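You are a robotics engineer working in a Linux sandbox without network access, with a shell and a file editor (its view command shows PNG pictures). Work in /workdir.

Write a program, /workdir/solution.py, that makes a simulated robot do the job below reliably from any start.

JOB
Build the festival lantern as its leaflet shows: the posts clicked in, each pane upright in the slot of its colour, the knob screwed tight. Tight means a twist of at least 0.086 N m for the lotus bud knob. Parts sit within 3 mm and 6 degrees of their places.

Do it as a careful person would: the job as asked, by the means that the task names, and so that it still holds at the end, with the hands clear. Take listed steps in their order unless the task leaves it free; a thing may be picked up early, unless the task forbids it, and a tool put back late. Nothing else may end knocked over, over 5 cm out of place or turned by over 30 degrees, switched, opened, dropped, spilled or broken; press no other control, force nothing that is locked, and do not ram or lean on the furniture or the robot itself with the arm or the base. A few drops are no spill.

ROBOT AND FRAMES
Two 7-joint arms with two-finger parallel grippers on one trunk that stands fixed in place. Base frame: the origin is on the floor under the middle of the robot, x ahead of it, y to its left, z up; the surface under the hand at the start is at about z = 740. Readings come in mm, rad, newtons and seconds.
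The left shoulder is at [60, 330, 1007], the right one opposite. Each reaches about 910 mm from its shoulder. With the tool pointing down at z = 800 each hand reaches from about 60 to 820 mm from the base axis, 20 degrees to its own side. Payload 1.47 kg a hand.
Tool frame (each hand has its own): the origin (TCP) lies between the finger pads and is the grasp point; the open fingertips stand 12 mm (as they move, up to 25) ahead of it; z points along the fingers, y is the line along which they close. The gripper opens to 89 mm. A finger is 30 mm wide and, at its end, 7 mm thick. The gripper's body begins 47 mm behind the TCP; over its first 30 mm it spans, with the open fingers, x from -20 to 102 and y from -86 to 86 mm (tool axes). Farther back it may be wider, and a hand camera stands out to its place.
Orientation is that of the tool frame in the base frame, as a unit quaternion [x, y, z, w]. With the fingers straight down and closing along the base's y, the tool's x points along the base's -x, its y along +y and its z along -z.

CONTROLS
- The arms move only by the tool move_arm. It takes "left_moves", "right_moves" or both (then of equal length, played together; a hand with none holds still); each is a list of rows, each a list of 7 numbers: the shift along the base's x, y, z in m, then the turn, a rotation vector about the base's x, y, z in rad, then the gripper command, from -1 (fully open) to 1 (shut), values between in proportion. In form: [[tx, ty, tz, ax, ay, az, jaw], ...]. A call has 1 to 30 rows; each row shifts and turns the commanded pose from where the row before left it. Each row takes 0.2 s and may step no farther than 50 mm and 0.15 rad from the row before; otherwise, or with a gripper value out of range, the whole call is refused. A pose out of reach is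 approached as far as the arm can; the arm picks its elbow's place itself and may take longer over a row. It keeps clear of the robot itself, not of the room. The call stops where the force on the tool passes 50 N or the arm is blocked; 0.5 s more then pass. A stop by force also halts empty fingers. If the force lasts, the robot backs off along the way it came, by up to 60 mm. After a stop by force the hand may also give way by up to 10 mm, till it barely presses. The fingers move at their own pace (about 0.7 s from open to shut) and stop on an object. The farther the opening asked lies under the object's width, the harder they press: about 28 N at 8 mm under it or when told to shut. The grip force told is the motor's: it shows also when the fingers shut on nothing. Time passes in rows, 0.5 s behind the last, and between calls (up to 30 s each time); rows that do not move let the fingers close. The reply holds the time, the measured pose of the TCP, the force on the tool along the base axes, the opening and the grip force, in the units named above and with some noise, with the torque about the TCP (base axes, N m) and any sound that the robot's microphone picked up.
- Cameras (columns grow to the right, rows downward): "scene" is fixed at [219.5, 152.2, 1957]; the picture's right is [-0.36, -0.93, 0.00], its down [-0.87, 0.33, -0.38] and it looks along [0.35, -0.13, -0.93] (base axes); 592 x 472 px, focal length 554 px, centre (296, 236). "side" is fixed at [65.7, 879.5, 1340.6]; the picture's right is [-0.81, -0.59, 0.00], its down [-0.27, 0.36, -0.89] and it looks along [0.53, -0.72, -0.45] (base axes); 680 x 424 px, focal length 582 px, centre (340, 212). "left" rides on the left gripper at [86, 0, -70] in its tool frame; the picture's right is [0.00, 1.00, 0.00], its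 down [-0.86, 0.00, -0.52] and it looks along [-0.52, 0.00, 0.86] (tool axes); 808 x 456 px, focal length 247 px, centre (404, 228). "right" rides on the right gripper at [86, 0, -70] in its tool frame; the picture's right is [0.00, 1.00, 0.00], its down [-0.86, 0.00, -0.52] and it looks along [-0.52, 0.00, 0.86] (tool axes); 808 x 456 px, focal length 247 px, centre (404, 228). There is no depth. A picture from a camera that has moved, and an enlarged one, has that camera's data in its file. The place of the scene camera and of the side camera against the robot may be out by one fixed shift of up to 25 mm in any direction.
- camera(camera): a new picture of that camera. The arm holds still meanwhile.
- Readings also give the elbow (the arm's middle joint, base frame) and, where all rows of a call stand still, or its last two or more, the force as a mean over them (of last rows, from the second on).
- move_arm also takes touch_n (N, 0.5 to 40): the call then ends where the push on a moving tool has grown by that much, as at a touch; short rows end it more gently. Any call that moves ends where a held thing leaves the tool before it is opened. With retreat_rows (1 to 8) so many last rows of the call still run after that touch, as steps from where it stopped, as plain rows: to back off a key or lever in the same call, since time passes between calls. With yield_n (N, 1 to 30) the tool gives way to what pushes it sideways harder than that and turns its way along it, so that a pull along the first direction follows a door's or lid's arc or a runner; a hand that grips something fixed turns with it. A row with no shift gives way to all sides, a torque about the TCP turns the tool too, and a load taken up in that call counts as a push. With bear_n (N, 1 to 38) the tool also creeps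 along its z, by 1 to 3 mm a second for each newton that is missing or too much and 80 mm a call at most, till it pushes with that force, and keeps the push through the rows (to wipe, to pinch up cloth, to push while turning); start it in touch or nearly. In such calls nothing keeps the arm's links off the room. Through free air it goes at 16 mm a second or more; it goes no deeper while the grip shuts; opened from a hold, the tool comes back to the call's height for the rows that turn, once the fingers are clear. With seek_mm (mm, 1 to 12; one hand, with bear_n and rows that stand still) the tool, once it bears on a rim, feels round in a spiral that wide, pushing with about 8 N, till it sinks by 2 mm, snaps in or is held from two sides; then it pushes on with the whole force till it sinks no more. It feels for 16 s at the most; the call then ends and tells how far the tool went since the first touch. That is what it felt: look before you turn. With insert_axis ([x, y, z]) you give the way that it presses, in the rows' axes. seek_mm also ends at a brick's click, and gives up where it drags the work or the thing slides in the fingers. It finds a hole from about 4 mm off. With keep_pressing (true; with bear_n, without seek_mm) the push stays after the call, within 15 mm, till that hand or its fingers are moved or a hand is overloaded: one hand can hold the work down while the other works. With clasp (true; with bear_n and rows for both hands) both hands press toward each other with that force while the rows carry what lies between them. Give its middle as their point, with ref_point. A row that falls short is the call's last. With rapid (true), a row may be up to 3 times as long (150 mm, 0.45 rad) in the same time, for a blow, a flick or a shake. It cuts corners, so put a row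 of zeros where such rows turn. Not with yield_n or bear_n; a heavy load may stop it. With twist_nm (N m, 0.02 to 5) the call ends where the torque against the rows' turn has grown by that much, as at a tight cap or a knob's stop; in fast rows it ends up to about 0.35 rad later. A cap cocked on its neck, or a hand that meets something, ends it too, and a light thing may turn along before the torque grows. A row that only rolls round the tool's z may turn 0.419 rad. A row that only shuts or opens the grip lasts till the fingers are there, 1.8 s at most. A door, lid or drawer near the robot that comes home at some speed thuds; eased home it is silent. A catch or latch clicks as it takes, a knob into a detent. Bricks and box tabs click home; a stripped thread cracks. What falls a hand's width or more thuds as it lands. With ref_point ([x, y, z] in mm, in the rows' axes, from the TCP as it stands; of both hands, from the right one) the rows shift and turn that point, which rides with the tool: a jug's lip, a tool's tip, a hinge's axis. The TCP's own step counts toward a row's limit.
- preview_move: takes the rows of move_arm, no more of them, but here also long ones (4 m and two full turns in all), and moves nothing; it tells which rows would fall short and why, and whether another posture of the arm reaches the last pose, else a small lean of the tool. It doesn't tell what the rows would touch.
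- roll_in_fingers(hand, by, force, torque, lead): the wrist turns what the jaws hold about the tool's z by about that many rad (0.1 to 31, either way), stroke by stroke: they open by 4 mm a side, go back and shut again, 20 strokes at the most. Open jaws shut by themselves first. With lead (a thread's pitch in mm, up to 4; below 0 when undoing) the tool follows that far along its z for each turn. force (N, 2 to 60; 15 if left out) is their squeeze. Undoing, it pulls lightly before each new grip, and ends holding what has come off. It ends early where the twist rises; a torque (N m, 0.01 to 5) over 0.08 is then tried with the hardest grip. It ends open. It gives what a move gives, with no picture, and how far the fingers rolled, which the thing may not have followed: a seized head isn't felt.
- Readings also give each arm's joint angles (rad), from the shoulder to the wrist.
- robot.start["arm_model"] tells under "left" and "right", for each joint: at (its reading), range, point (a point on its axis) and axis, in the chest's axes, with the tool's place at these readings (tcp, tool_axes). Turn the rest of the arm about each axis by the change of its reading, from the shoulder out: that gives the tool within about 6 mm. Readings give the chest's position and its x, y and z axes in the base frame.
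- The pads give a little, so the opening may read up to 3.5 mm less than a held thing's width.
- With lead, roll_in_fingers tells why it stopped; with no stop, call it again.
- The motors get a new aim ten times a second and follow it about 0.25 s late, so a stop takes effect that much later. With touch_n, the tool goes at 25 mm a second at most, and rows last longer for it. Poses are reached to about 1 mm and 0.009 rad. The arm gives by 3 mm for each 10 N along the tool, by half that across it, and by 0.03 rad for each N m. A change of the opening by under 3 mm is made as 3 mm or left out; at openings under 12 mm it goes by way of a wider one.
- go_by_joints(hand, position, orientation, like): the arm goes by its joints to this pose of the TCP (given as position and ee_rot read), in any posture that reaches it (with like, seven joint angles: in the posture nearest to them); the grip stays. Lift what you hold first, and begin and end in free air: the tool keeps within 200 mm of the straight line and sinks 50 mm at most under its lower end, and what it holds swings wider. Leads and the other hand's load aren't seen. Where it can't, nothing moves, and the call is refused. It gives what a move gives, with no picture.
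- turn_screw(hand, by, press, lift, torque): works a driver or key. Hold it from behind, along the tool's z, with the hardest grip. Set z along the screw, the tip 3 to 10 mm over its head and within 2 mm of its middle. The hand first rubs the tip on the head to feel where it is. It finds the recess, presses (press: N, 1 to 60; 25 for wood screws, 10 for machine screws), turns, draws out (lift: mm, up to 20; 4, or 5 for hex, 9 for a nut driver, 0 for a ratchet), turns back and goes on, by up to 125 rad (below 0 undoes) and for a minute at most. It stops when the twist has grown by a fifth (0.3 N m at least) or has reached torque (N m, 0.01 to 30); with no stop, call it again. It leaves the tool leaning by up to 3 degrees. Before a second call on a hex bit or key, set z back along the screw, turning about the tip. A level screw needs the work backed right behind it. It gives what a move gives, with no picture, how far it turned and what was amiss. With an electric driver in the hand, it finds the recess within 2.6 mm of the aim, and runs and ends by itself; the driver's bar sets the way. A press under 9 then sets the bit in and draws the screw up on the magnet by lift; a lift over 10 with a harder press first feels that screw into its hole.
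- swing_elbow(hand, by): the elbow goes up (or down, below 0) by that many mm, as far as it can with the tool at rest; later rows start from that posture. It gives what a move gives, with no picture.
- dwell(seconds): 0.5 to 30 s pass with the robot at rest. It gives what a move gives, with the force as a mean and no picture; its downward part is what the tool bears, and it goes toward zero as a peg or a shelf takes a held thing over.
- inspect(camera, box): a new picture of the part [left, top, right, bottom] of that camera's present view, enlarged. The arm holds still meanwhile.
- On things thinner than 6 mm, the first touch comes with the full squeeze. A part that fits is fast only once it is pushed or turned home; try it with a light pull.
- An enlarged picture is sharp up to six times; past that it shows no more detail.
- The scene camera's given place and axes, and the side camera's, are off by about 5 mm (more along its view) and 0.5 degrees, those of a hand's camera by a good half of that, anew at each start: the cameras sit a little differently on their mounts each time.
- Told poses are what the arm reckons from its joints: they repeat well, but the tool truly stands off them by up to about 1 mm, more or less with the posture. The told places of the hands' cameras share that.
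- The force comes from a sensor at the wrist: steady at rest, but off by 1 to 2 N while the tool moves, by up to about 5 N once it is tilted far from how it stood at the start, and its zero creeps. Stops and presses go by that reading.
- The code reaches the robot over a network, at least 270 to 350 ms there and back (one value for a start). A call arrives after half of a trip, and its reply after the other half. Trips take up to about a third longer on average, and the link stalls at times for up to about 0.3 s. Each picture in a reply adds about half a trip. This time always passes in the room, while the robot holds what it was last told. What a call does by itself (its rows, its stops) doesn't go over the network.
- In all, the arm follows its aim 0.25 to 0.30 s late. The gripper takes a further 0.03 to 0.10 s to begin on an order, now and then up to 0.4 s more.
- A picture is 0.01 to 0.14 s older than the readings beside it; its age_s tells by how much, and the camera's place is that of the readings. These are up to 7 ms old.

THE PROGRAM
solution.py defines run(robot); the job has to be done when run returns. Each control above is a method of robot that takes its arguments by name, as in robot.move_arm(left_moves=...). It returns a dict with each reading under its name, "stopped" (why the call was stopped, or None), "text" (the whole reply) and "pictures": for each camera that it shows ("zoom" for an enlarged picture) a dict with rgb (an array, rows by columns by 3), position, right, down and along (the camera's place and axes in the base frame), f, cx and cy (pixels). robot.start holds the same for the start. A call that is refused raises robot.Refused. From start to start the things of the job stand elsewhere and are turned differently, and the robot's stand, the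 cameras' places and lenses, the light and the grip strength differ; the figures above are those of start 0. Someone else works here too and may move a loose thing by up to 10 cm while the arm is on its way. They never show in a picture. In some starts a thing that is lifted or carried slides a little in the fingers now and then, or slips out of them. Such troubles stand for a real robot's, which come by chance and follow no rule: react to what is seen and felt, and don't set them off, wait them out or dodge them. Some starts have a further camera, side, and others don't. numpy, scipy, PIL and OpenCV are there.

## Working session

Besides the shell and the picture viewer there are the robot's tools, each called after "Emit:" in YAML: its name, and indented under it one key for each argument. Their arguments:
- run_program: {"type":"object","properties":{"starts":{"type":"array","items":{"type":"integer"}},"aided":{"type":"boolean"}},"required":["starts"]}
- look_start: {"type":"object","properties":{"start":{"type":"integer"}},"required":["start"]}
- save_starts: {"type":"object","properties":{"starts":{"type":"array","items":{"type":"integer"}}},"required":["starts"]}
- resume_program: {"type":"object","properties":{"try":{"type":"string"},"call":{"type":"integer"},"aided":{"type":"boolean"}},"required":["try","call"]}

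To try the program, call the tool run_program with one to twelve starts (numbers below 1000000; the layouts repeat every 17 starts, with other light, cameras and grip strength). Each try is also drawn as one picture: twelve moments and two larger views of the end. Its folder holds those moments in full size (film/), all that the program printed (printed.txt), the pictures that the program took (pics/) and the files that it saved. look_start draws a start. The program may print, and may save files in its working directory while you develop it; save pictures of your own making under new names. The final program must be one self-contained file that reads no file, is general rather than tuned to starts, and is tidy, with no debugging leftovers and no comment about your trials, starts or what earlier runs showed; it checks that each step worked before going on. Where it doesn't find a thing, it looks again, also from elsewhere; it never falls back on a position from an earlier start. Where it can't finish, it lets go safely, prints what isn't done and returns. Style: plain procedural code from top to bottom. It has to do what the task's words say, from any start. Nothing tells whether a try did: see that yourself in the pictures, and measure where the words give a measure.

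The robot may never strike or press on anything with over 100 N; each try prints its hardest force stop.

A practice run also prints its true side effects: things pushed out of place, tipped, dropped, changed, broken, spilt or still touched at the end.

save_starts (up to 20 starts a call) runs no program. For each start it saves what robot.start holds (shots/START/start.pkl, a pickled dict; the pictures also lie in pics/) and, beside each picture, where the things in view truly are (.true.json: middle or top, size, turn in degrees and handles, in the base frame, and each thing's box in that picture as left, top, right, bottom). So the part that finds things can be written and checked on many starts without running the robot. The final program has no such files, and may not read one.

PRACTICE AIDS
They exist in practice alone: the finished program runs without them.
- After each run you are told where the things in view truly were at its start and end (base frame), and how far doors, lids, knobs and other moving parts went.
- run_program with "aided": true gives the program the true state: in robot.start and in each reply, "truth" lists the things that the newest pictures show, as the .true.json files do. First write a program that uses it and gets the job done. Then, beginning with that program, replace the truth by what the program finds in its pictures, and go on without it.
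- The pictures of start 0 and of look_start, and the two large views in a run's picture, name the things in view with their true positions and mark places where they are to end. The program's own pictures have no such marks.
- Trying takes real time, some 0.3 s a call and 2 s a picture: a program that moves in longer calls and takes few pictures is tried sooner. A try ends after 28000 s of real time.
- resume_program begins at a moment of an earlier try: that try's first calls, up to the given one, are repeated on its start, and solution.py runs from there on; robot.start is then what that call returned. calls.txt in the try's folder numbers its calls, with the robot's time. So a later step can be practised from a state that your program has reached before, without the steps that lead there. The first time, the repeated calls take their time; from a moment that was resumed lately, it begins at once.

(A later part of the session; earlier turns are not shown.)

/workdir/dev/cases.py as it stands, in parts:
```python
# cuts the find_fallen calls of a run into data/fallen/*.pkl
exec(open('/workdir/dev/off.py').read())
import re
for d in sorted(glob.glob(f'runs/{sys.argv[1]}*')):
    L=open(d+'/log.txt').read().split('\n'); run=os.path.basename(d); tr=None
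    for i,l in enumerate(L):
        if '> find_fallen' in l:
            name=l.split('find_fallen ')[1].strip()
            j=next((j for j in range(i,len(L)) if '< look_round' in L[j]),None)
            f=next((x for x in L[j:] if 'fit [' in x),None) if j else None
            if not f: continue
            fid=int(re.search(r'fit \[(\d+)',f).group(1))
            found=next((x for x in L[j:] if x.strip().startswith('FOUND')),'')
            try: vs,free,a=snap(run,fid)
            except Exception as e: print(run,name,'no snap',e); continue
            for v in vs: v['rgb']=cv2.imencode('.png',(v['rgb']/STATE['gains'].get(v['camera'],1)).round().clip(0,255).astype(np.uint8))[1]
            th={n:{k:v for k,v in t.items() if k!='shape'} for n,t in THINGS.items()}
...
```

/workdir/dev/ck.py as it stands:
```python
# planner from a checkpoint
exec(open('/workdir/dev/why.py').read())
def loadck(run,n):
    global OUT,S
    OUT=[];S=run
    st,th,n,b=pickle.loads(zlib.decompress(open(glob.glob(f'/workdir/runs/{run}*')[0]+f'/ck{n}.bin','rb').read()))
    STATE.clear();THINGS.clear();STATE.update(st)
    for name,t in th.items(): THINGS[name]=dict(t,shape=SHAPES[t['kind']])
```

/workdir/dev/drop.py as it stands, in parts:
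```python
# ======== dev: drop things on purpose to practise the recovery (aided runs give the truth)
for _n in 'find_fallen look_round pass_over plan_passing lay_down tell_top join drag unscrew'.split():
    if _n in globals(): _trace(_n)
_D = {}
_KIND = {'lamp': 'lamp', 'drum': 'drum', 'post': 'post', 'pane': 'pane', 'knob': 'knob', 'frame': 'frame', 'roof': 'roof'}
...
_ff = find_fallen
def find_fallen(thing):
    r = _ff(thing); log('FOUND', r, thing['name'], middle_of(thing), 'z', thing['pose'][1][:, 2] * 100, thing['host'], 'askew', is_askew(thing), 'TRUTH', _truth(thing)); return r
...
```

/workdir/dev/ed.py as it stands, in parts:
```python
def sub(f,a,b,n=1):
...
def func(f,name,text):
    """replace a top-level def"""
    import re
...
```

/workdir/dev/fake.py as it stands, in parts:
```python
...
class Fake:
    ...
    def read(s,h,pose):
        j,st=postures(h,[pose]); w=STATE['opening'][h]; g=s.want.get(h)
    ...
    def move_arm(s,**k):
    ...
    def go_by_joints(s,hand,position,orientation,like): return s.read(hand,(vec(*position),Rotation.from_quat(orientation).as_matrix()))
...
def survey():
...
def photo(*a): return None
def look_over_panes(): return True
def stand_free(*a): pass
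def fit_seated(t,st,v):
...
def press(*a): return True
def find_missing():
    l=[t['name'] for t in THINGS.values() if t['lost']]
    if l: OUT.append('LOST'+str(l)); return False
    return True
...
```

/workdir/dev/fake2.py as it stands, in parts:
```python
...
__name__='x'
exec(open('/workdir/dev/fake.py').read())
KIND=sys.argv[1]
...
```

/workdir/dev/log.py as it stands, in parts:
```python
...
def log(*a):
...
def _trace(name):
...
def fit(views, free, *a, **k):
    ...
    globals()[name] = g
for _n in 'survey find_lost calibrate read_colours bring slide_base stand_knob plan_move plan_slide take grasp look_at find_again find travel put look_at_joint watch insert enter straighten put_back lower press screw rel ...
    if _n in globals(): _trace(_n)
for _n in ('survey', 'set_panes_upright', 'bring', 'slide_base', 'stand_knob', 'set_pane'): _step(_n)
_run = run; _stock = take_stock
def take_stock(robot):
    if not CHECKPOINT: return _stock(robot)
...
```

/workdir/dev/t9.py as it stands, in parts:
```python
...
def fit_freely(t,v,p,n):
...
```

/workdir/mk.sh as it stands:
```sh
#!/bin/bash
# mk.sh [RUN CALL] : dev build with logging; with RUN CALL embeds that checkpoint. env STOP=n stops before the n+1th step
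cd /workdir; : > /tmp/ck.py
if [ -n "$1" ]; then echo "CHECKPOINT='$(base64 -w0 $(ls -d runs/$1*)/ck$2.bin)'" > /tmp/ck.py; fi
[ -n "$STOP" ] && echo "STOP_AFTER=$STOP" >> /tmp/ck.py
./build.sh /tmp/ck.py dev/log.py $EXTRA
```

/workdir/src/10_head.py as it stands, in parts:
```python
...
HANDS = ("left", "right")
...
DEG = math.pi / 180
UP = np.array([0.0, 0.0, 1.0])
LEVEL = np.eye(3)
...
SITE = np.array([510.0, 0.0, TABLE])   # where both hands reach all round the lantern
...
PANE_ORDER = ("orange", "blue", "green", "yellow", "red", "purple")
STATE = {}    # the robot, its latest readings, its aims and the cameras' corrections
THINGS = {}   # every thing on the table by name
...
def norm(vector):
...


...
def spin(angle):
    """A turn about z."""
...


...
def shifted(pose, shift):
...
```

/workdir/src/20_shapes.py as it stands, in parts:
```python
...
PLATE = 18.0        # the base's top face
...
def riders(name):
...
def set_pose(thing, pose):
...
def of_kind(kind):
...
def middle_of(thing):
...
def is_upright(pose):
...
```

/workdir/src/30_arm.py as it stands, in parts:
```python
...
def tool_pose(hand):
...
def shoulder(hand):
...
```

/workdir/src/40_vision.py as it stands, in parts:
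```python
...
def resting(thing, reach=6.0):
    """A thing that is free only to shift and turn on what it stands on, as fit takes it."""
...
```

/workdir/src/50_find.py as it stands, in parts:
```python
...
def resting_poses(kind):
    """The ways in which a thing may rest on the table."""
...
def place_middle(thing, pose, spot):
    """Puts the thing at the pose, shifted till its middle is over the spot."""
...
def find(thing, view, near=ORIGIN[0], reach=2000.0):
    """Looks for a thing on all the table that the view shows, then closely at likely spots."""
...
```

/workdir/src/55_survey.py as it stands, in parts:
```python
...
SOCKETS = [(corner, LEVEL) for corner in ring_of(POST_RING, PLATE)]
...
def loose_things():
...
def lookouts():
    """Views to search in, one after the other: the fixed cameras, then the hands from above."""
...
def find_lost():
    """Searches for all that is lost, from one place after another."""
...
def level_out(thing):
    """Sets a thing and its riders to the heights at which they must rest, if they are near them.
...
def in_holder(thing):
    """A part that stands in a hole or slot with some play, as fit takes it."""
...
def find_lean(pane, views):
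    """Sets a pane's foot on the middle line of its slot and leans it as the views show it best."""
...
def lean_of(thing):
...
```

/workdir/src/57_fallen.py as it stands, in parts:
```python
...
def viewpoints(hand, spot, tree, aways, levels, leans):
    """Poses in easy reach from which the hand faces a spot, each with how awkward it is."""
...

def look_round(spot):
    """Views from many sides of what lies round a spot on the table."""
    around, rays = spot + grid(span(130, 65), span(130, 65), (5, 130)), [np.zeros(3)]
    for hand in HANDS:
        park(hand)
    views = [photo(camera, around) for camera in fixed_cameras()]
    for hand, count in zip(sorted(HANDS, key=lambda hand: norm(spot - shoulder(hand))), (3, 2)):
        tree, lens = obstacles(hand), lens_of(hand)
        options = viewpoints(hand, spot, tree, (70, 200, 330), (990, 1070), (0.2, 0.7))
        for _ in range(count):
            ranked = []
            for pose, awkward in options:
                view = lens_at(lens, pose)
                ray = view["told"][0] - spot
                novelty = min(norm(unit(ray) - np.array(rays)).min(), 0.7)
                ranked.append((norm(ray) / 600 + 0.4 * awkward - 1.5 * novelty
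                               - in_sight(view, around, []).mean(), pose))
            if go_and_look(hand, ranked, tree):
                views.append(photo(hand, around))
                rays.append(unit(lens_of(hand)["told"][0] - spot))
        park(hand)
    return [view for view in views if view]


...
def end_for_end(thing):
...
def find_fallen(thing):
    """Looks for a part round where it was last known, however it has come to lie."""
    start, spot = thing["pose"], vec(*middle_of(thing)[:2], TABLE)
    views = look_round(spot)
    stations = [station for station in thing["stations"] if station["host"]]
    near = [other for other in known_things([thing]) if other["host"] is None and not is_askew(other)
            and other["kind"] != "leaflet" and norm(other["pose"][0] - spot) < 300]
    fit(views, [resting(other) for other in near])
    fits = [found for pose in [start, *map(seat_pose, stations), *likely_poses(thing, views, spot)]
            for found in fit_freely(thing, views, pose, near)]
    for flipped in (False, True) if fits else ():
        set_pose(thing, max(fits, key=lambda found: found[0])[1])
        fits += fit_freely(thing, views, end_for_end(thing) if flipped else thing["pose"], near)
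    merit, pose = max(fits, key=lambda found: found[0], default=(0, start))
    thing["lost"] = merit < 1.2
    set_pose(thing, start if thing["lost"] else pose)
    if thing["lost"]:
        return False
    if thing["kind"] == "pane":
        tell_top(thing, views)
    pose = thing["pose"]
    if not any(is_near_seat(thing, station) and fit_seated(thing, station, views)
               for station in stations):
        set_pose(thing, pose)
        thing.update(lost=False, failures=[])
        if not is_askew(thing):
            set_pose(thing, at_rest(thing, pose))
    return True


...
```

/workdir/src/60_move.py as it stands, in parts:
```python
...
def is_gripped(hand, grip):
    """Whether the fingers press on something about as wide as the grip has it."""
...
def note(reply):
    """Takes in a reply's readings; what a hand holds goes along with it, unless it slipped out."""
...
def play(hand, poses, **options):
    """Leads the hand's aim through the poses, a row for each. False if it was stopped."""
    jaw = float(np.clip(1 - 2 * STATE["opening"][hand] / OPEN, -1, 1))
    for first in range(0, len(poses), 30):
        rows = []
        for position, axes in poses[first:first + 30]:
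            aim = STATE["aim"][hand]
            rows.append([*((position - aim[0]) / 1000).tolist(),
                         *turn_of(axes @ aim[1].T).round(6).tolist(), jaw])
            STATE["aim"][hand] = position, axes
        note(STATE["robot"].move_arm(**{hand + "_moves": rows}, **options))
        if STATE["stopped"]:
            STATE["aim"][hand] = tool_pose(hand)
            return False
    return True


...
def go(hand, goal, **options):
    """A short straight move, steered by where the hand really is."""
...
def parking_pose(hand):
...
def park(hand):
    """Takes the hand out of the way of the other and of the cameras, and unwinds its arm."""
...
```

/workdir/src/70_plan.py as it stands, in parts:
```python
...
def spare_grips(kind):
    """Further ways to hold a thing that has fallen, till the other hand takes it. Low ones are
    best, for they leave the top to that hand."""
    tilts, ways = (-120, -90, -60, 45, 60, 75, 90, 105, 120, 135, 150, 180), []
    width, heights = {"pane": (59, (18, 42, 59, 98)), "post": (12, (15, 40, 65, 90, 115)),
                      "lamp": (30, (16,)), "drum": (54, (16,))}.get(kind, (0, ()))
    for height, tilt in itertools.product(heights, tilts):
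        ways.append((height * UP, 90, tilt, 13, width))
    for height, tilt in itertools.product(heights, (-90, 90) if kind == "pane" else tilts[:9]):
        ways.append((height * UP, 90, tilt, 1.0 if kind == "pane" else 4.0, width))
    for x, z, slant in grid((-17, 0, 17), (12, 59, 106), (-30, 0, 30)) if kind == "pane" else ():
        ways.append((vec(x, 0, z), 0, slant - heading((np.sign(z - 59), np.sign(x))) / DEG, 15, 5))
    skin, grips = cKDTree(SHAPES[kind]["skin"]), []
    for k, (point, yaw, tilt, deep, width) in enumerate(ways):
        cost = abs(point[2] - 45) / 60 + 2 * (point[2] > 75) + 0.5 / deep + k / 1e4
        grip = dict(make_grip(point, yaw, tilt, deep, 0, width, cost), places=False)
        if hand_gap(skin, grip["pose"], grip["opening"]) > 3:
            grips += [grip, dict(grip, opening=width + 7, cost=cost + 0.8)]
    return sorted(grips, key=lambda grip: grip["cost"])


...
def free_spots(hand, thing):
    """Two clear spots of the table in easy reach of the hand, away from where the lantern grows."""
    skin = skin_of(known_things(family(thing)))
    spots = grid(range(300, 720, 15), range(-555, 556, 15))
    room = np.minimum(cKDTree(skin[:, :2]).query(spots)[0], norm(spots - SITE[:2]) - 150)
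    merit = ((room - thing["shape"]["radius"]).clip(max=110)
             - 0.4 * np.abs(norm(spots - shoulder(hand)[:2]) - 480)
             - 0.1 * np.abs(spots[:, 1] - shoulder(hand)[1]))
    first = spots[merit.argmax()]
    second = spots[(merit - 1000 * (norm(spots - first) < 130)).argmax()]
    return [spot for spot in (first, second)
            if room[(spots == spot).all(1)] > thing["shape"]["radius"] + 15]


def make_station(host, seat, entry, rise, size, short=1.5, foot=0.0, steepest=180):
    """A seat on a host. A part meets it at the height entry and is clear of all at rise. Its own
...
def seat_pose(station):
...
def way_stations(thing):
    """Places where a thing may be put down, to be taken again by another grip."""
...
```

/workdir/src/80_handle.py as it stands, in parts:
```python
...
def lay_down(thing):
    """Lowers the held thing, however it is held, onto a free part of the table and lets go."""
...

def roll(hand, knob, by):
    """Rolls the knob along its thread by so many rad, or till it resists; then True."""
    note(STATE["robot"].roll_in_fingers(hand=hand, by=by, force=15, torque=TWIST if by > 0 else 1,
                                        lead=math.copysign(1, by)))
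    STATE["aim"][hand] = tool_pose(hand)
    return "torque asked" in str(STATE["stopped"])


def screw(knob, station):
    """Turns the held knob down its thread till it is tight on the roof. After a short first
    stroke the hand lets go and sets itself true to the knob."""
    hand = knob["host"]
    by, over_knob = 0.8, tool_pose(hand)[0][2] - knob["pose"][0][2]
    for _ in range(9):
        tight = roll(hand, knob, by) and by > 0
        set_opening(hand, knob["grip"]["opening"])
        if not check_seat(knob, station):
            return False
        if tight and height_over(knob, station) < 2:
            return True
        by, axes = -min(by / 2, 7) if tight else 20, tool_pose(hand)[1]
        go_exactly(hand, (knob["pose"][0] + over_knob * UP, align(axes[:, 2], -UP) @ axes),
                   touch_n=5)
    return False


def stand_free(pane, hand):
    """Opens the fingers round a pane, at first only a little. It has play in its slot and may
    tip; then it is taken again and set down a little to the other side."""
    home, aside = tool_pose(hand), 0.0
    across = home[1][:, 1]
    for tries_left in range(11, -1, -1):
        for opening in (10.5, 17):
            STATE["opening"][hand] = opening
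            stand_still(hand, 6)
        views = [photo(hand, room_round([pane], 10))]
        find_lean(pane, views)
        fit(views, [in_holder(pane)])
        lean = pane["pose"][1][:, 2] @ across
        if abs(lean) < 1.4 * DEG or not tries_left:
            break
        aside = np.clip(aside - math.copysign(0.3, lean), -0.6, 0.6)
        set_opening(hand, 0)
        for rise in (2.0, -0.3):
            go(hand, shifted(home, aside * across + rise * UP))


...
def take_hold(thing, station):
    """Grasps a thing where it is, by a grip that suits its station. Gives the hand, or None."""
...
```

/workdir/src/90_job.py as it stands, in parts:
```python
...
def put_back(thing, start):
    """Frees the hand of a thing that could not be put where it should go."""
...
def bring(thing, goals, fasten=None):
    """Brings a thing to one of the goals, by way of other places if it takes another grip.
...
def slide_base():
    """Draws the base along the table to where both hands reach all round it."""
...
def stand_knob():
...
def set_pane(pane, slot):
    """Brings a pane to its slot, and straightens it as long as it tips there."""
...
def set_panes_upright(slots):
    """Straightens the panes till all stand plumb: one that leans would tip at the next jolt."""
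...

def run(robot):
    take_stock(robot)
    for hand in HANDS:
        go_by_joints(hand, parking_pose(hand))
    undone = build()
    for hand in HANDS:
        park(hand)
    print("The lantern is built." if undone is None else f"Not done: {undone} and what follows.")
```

```bash
cd /workdir && cat > /tmp/e.py <<'EOF'
exec(open('/workdir/dev/ed.py').read())
func('57','find_missing','''
def find_rolled(thing):
    """Looks for a part all over the table, and closely at each new spot where it seems to be."""
    start = thing["pose"]
    searched = [middle_of(thing)]
    for view in lookouts():
        if find(thing, view):
            thing["lost"] = True
            if norm((middle_of(thing) - searched)[:, :2]).min() > 100:
                searched.append(middle_of(thing))
                if find_fallen(thing):
                    return True
    set_pose(thing, start)
    return False


def find_missing():
    """Finds again whatever has dropped out of a hand or is not where it was."""
    for thing in loose_things():
        if thing["lost"] and thing["kind"] not in ("leaflet", "base", "rack", "block"):
            if not (find_fallen(thing) or find_rolled(thing)):
                find_fallen(thing)
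    return find_lost()


def panes_stand():
    """Whether views from all round the closed lantern show each pane upright in its slot."""
    base, panes = THINGS["base"], of_kind("pane")
    views = look_round(base["pose"][0], (260, 340), (900, 970), (0.7, 1.1))
    fit(views, [resting(base, 1.5)])
    for pane in panes:
        find_lean(pane, views)
    fit(views, [resting(base, 0.1)] + [in_holder(pane) for pane in panes])
    level_out(base)
    return max(map(lean_of, panes)) < 3.5 * DEG
''')
sub('57','def look_round(spot):','def look_round(spot, aways=(70, 200, 330), levels=(990, 1070), leans=(0.2, 0.7)):')
sub('57','options = viewpoints(hand, spot, tree, (70, 200, 330), (990, 1070), (0.2, 0.7))','options = viewpoints(hand, spot, tree, aways, levels, leans)')
sub('70','1.0 if kind == "pane" else 4.0','0.5 if kind == "pane" else 4.0')
sub('70','''    room = np.minimum(cKDTree(skin[:, :2]).query(spots)[0], norm(spots - SITE[:2]) - 150)
''','''    room = np.min([cKDTree(skin[:, :2]).query(spots)[0], norm(spots - SITE[:2]) - 150,
                   680 - np.abs(spots[:, 1]), spots[:, 0] - 170], axis=0)
''')
sub('60','''        note(STATE["robot"].move_arm(**{hand + "_moves": rows}, **options))
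        if STATE["stopped"]:''','''        try:
            note(STATE["robot"].move_arm(**{hand + "_moves": rows}, **options))
        except STATE["robot"].Refused:
            STATE["stopped"] = "refused"
        if STATE["stopped"]:''')
sub('80','''def stand_free(pane, hand):''','''def unscrew(knob):
    """Turns the knob off its thread and lifts it clear. False if it does not come off."""
    hand = take_hold(knob, knob["station"])
    for _ in range(4 if hand else 0):
        roll(hand, -20)
        if is_gripped(hand, knob["grip"]):
            knob.update(host=hand, lost=False)
            return go(hand, shifted(tool_pose(hand), knob["station"]["rise"] * UP), touch_n=6)
    return False


def stand_free(pane, hand):''')
sub('80','def roll(hand, knob, by):','def roll(hand, by):')
sub('80','tight = roll(hand, knob, by) and by > 0','tight = roll(hand, by) and by > 0')
func('90','build','''
def open_lantern():
    """Takes knob, roof and frame off again, to get at the panes."""
    knob = THINGS["knob"]
    if not unscrew(knob):
        return False
    put_back(knob, knob["station"])
    return all(bring(THINGS[name], way_stations(THINGS[name])) for name in ("roof", "frame"))


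def close_lantern(slots):
    """Puts frame, roof and knob on over upright panes. Gives what is left undone."""
    if not set_panes_upright(slots):
        return "the panes"
    if not bring(THINGS["frame"], [make_station("base", (142 * UP, LEVEL), 12, 24, 95)]):
        return "the top frame"
    on_frame = make_station("frame", (10 * UP, LEVEL), 32, 60, 110, 2.5, foot=22)
    if not bring(THINGS["roof"], [on_frame]):
        return "the roof"
    on_roof = make_station("roof", (44 * UP, LEVEL), 10, 25, 25, 7.7, steepest=0)
    if not bring(THINGS["knob"], [on_roof], screw):
        return "the knob"
    return None


def build():
    """The leaflet's steps in their order. Gives the first that is left undone."""
    if not survey():
        return "finding the parts"
    stand_knob()
    if not bring(THINGS["lamp"], [make_station("base", (PLATE * UP, LEVEL), 7.6, 26, 28)]):
        return "the lamp"
    on_lamp = make_station("lamp", (38 * UP, LEVEL), 18, 72, 32, 2.5, foot=38)
    if not bring(THINGS["drum"], [on_lamp]):
        return "the shadow drum"
    slide_base()
    sockets = [make_station("base", socket, 13.6, 145, 20, 3.0, steepest=0) for socket in SOCKETS]
    sockets.sort(key=lambda socket: -norm(seat_pose(socket)[0] - shoulder("left")))
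    for socket in sockets:
        post = min(of_kind("post"), key=lambda post: (post["host"] == "base",
                                                      norm(post["pose"][0] - shoulder("left"))))
        if not bring(post, [socket], press):
            return "the posts"
    slots = {colour: make_station("base", STATE["slots"][colour], 13.0, 148, 40)
             for colour in PANE_ORDER}
    for colour, slot in slots.items():
        if not set_pane(next(pane for pane in of_kind("pane") if pane["colour"] == colour), slot):
            return f"the {colour} pane"
    for tries_left in (2, 1, 0):
        undone = close_lantern(slots)
        if undone or panes_stand():
            return undone
        if not (tries_left and open_lantern()):
            break
    return "setting upright a pane that has tipped"
''')
s=open('/workdir/src/90_job.py').read(); s=s[:s.index('def run(robot):')]+'''def run(robot):
    take_stock(robot)
    for hand in HANDS:
        go_by_joints(hand, parking_pose(hand))
    try:
        undone = build()
    except (robot.Refused, ValueError, IndexError, cv2.error) as error:
        undone = f"the step at hand ({error})"
    for hand in HANDS:
        for thing in riders(hand):
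            lay_down(thing)
    for hand in HANDS:
        park(hand)
    print("The lantern is built." if undone is None else f"Not done: {undone}, and what follows.")
'''
open('/workdir/src/90_job.py','w').write(s)
sub('/workdir/dev/log.py',"'slide_base', 'stand_knob', 'set_pane'): _step","'slide_base', 'stand_knob', 'set_pane', 'panes_stand', 'open_lantern'): _step")
sub('/workdir/dev/log.py',"check_seat take_hold look_over_panes'","check_seat take_hold look_over_panes find_fallen find_rolled look_round pass_over plan_passing lay_down join unscrew panes_stand open_lantern drag'")
sub('/workdir/dev/log.py',"_run = run; _stock = take_stock\n","""_run = run; _stock = take_stock; _build = build
def build():
    try: return _build()
    except Exception: print(traceback.format_exc()[-700:]); log(traceback.format_exc()); raise
_ps = panes_stand
def panes_stand():
    r = _ps(); print('leans', [round(lean_of(p) / DEG, 1) for p in of_kind('pane')]); return r
""")
sub('/workdir/dev/drop.py',"""for _n in 'find_fallen look_round pass_over plan_passing lay_down tell_top join drag unscrew'.split():
    if _n in globals(): _trace(_n)
""","")
sub('/workdir/dev/fake.py',"def look_over_panes(): return True","def look_over_panes(): return True\ndef panes_stand(): return True")
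EOF
python3 /tmp/e.py; ./build.sh; df -h /workdir | tail -1; du -sh runs; (timeout 570 python3 dev/t9.py 026 0/2 > /tmp/a.txt 2>&1 & timeout 570 python3 dev/t9.py 026 1/2 > /tmp/b.txt 2>&1; wait); sort /tmp/a.txt /tmp/b.txt | cut -c5-170
```

```text
/dev/vda        252G  4.8G   77G   6% /
3.1G	runs
start0_215 post 1 True [589.  47. 767.] tilt 71 None askew | off 1.7 tilt 71 | 1.61 1.41 39s
start0_346 post 1 True [432. 575. 746.] tilt 90 None  | off 0.0 tilt  | 1.68 1.45 21s
start0_56 knob True [298. 238. 753.] tilt 86 None  | off 0.0 tilt  | 1.65 1.23 40s
start12_205 post 2 True [611. 204. 813.] tilt 1 block  | off 0.0 tilt  | 1.58 1.40 51s
start12_363 post 3 True [671.  27. 746.] tilt 90 None  | off 0.9 tilt 90 | 1.80 1.65 47s
start12_518 pane 5 True [ 652. -198.  805.] tilt 1 rack  | off 0.0 tilt  | 1.99 1.95 58s
start12_653 pane 3 True [631.  92. 781.] tilt 78 None askew | off 1.6 tilt 78 | 2.02 2.02 46s
start12_775 pane 6 True [ 653. -198.  803.] tilt 41 None askew | off 2.1 tilt 41 | 2.04 2.03 49s
start12_81 drum True [ 883. -173.  768.] tilt 0 None  | off 2.3 tilt 0 | 1.80 1.62 42s
start3_166 drum True [ 841. -274.  768.] tilt 0 None  | off 1.9 tilt 0 | 1.69 1.54 46s
start3_396 drum True [494. 526. 770.] tilt 180 None askew | off 0.0 tilt  | 1.48 1.31 14s
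start3_54 knob True [562.  50. 759.] tilt 0 None  | off 0.0 tilt  | 1.60 1.33 43s
start7_161 lamp True [804.   8. 790.] tilt 0 None  | off 0.9 tilt 0 | 1.95 1.09 49s
start7_303 post 2 False [596. -22. 989.] tilt 0 None askew | off 302.3 tilt 90 | 0.87 0.86 45s
start7_533 post 5 True [793. 239. 763.] tilt 107 None askew | off 331.1 tilt 90 | 1.68 1.44 42s
start7_56 knob True [506. 297. 755.] tilt 23 None askew | off 0.0 tilt  | 1.35 1.35 33s
start7_684 pane 4 True [688. -52. 742.] tilt 90 None  | off 1.4 tilt 90 | 2.32 2.32 61s
start7_803 pane 1 True [ 603. -153.  805.] tilt 41 None askew | off 0.5 tilt 41 | 2.00 2.00 55s
start7_977 pane 5 True [ 637. -179.  765.] tilt 90 None askew | off 0.8 tilt 90 | 2.02 2.00 40s
```

```bash
cd /workdir && cat > /tmp/e.py <<'EOF'
exec(open('/workdir/dev/ed.py').read())
sub('57','''    for flipped in (False, True) if fits else ():
        set_pose(thing, max(fits, key=lambda found: found[0])[1])
        fits += fit_freely(thing, views, end_for_end(thing) if flipped else thing["pose"], near)
''','''    for poses_like in (rests_like, turns_like) if fits else ():
        set_pose(thing, max(fits, key=lambda found: found[0])[1])
        fits += [found for pose in poses_like(thing) for found in fit_freely(thing, views, pose, near)]
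''')
sub('57','''def find_fallen(thing):''','''def turns_like(thing):
    return [thing["pose"], end_for_end(thing)]


def rests_like(thing):
    """Every way in which a compact thing may rest where it is posed."""
    start, spot, poses = thing["pose"], middle_of(thing), []
    for position, axes in resting_poses(thing["kind"]) if thing["shape"]["radius"] < 60 else ():
        for yaw in np.arange(1 if is_upright((position, axes)) else 6) * 60 * DEG:
            place_middle(thing, (position, spin(yaw) @ axes), spot)
            poses.append(thing["pose"])
    set_pose(thing, start)
    return poses


def find_fallen(thing):''')
EOF
python3 /tmp/e.py; python3 dev/t9.py 026_start7_56 0/1;  DROP=1; echo "DROP_SEED=1" > /tmp/seed.py; EXTRA="/tmp/seed.py dev/drop.py" ./mk.sh
```

```text
026_start7_56 knob True [510. 300. 753.] tilt 86 None  | off 0.0 tilt  | 1.95 1.35 30s
```

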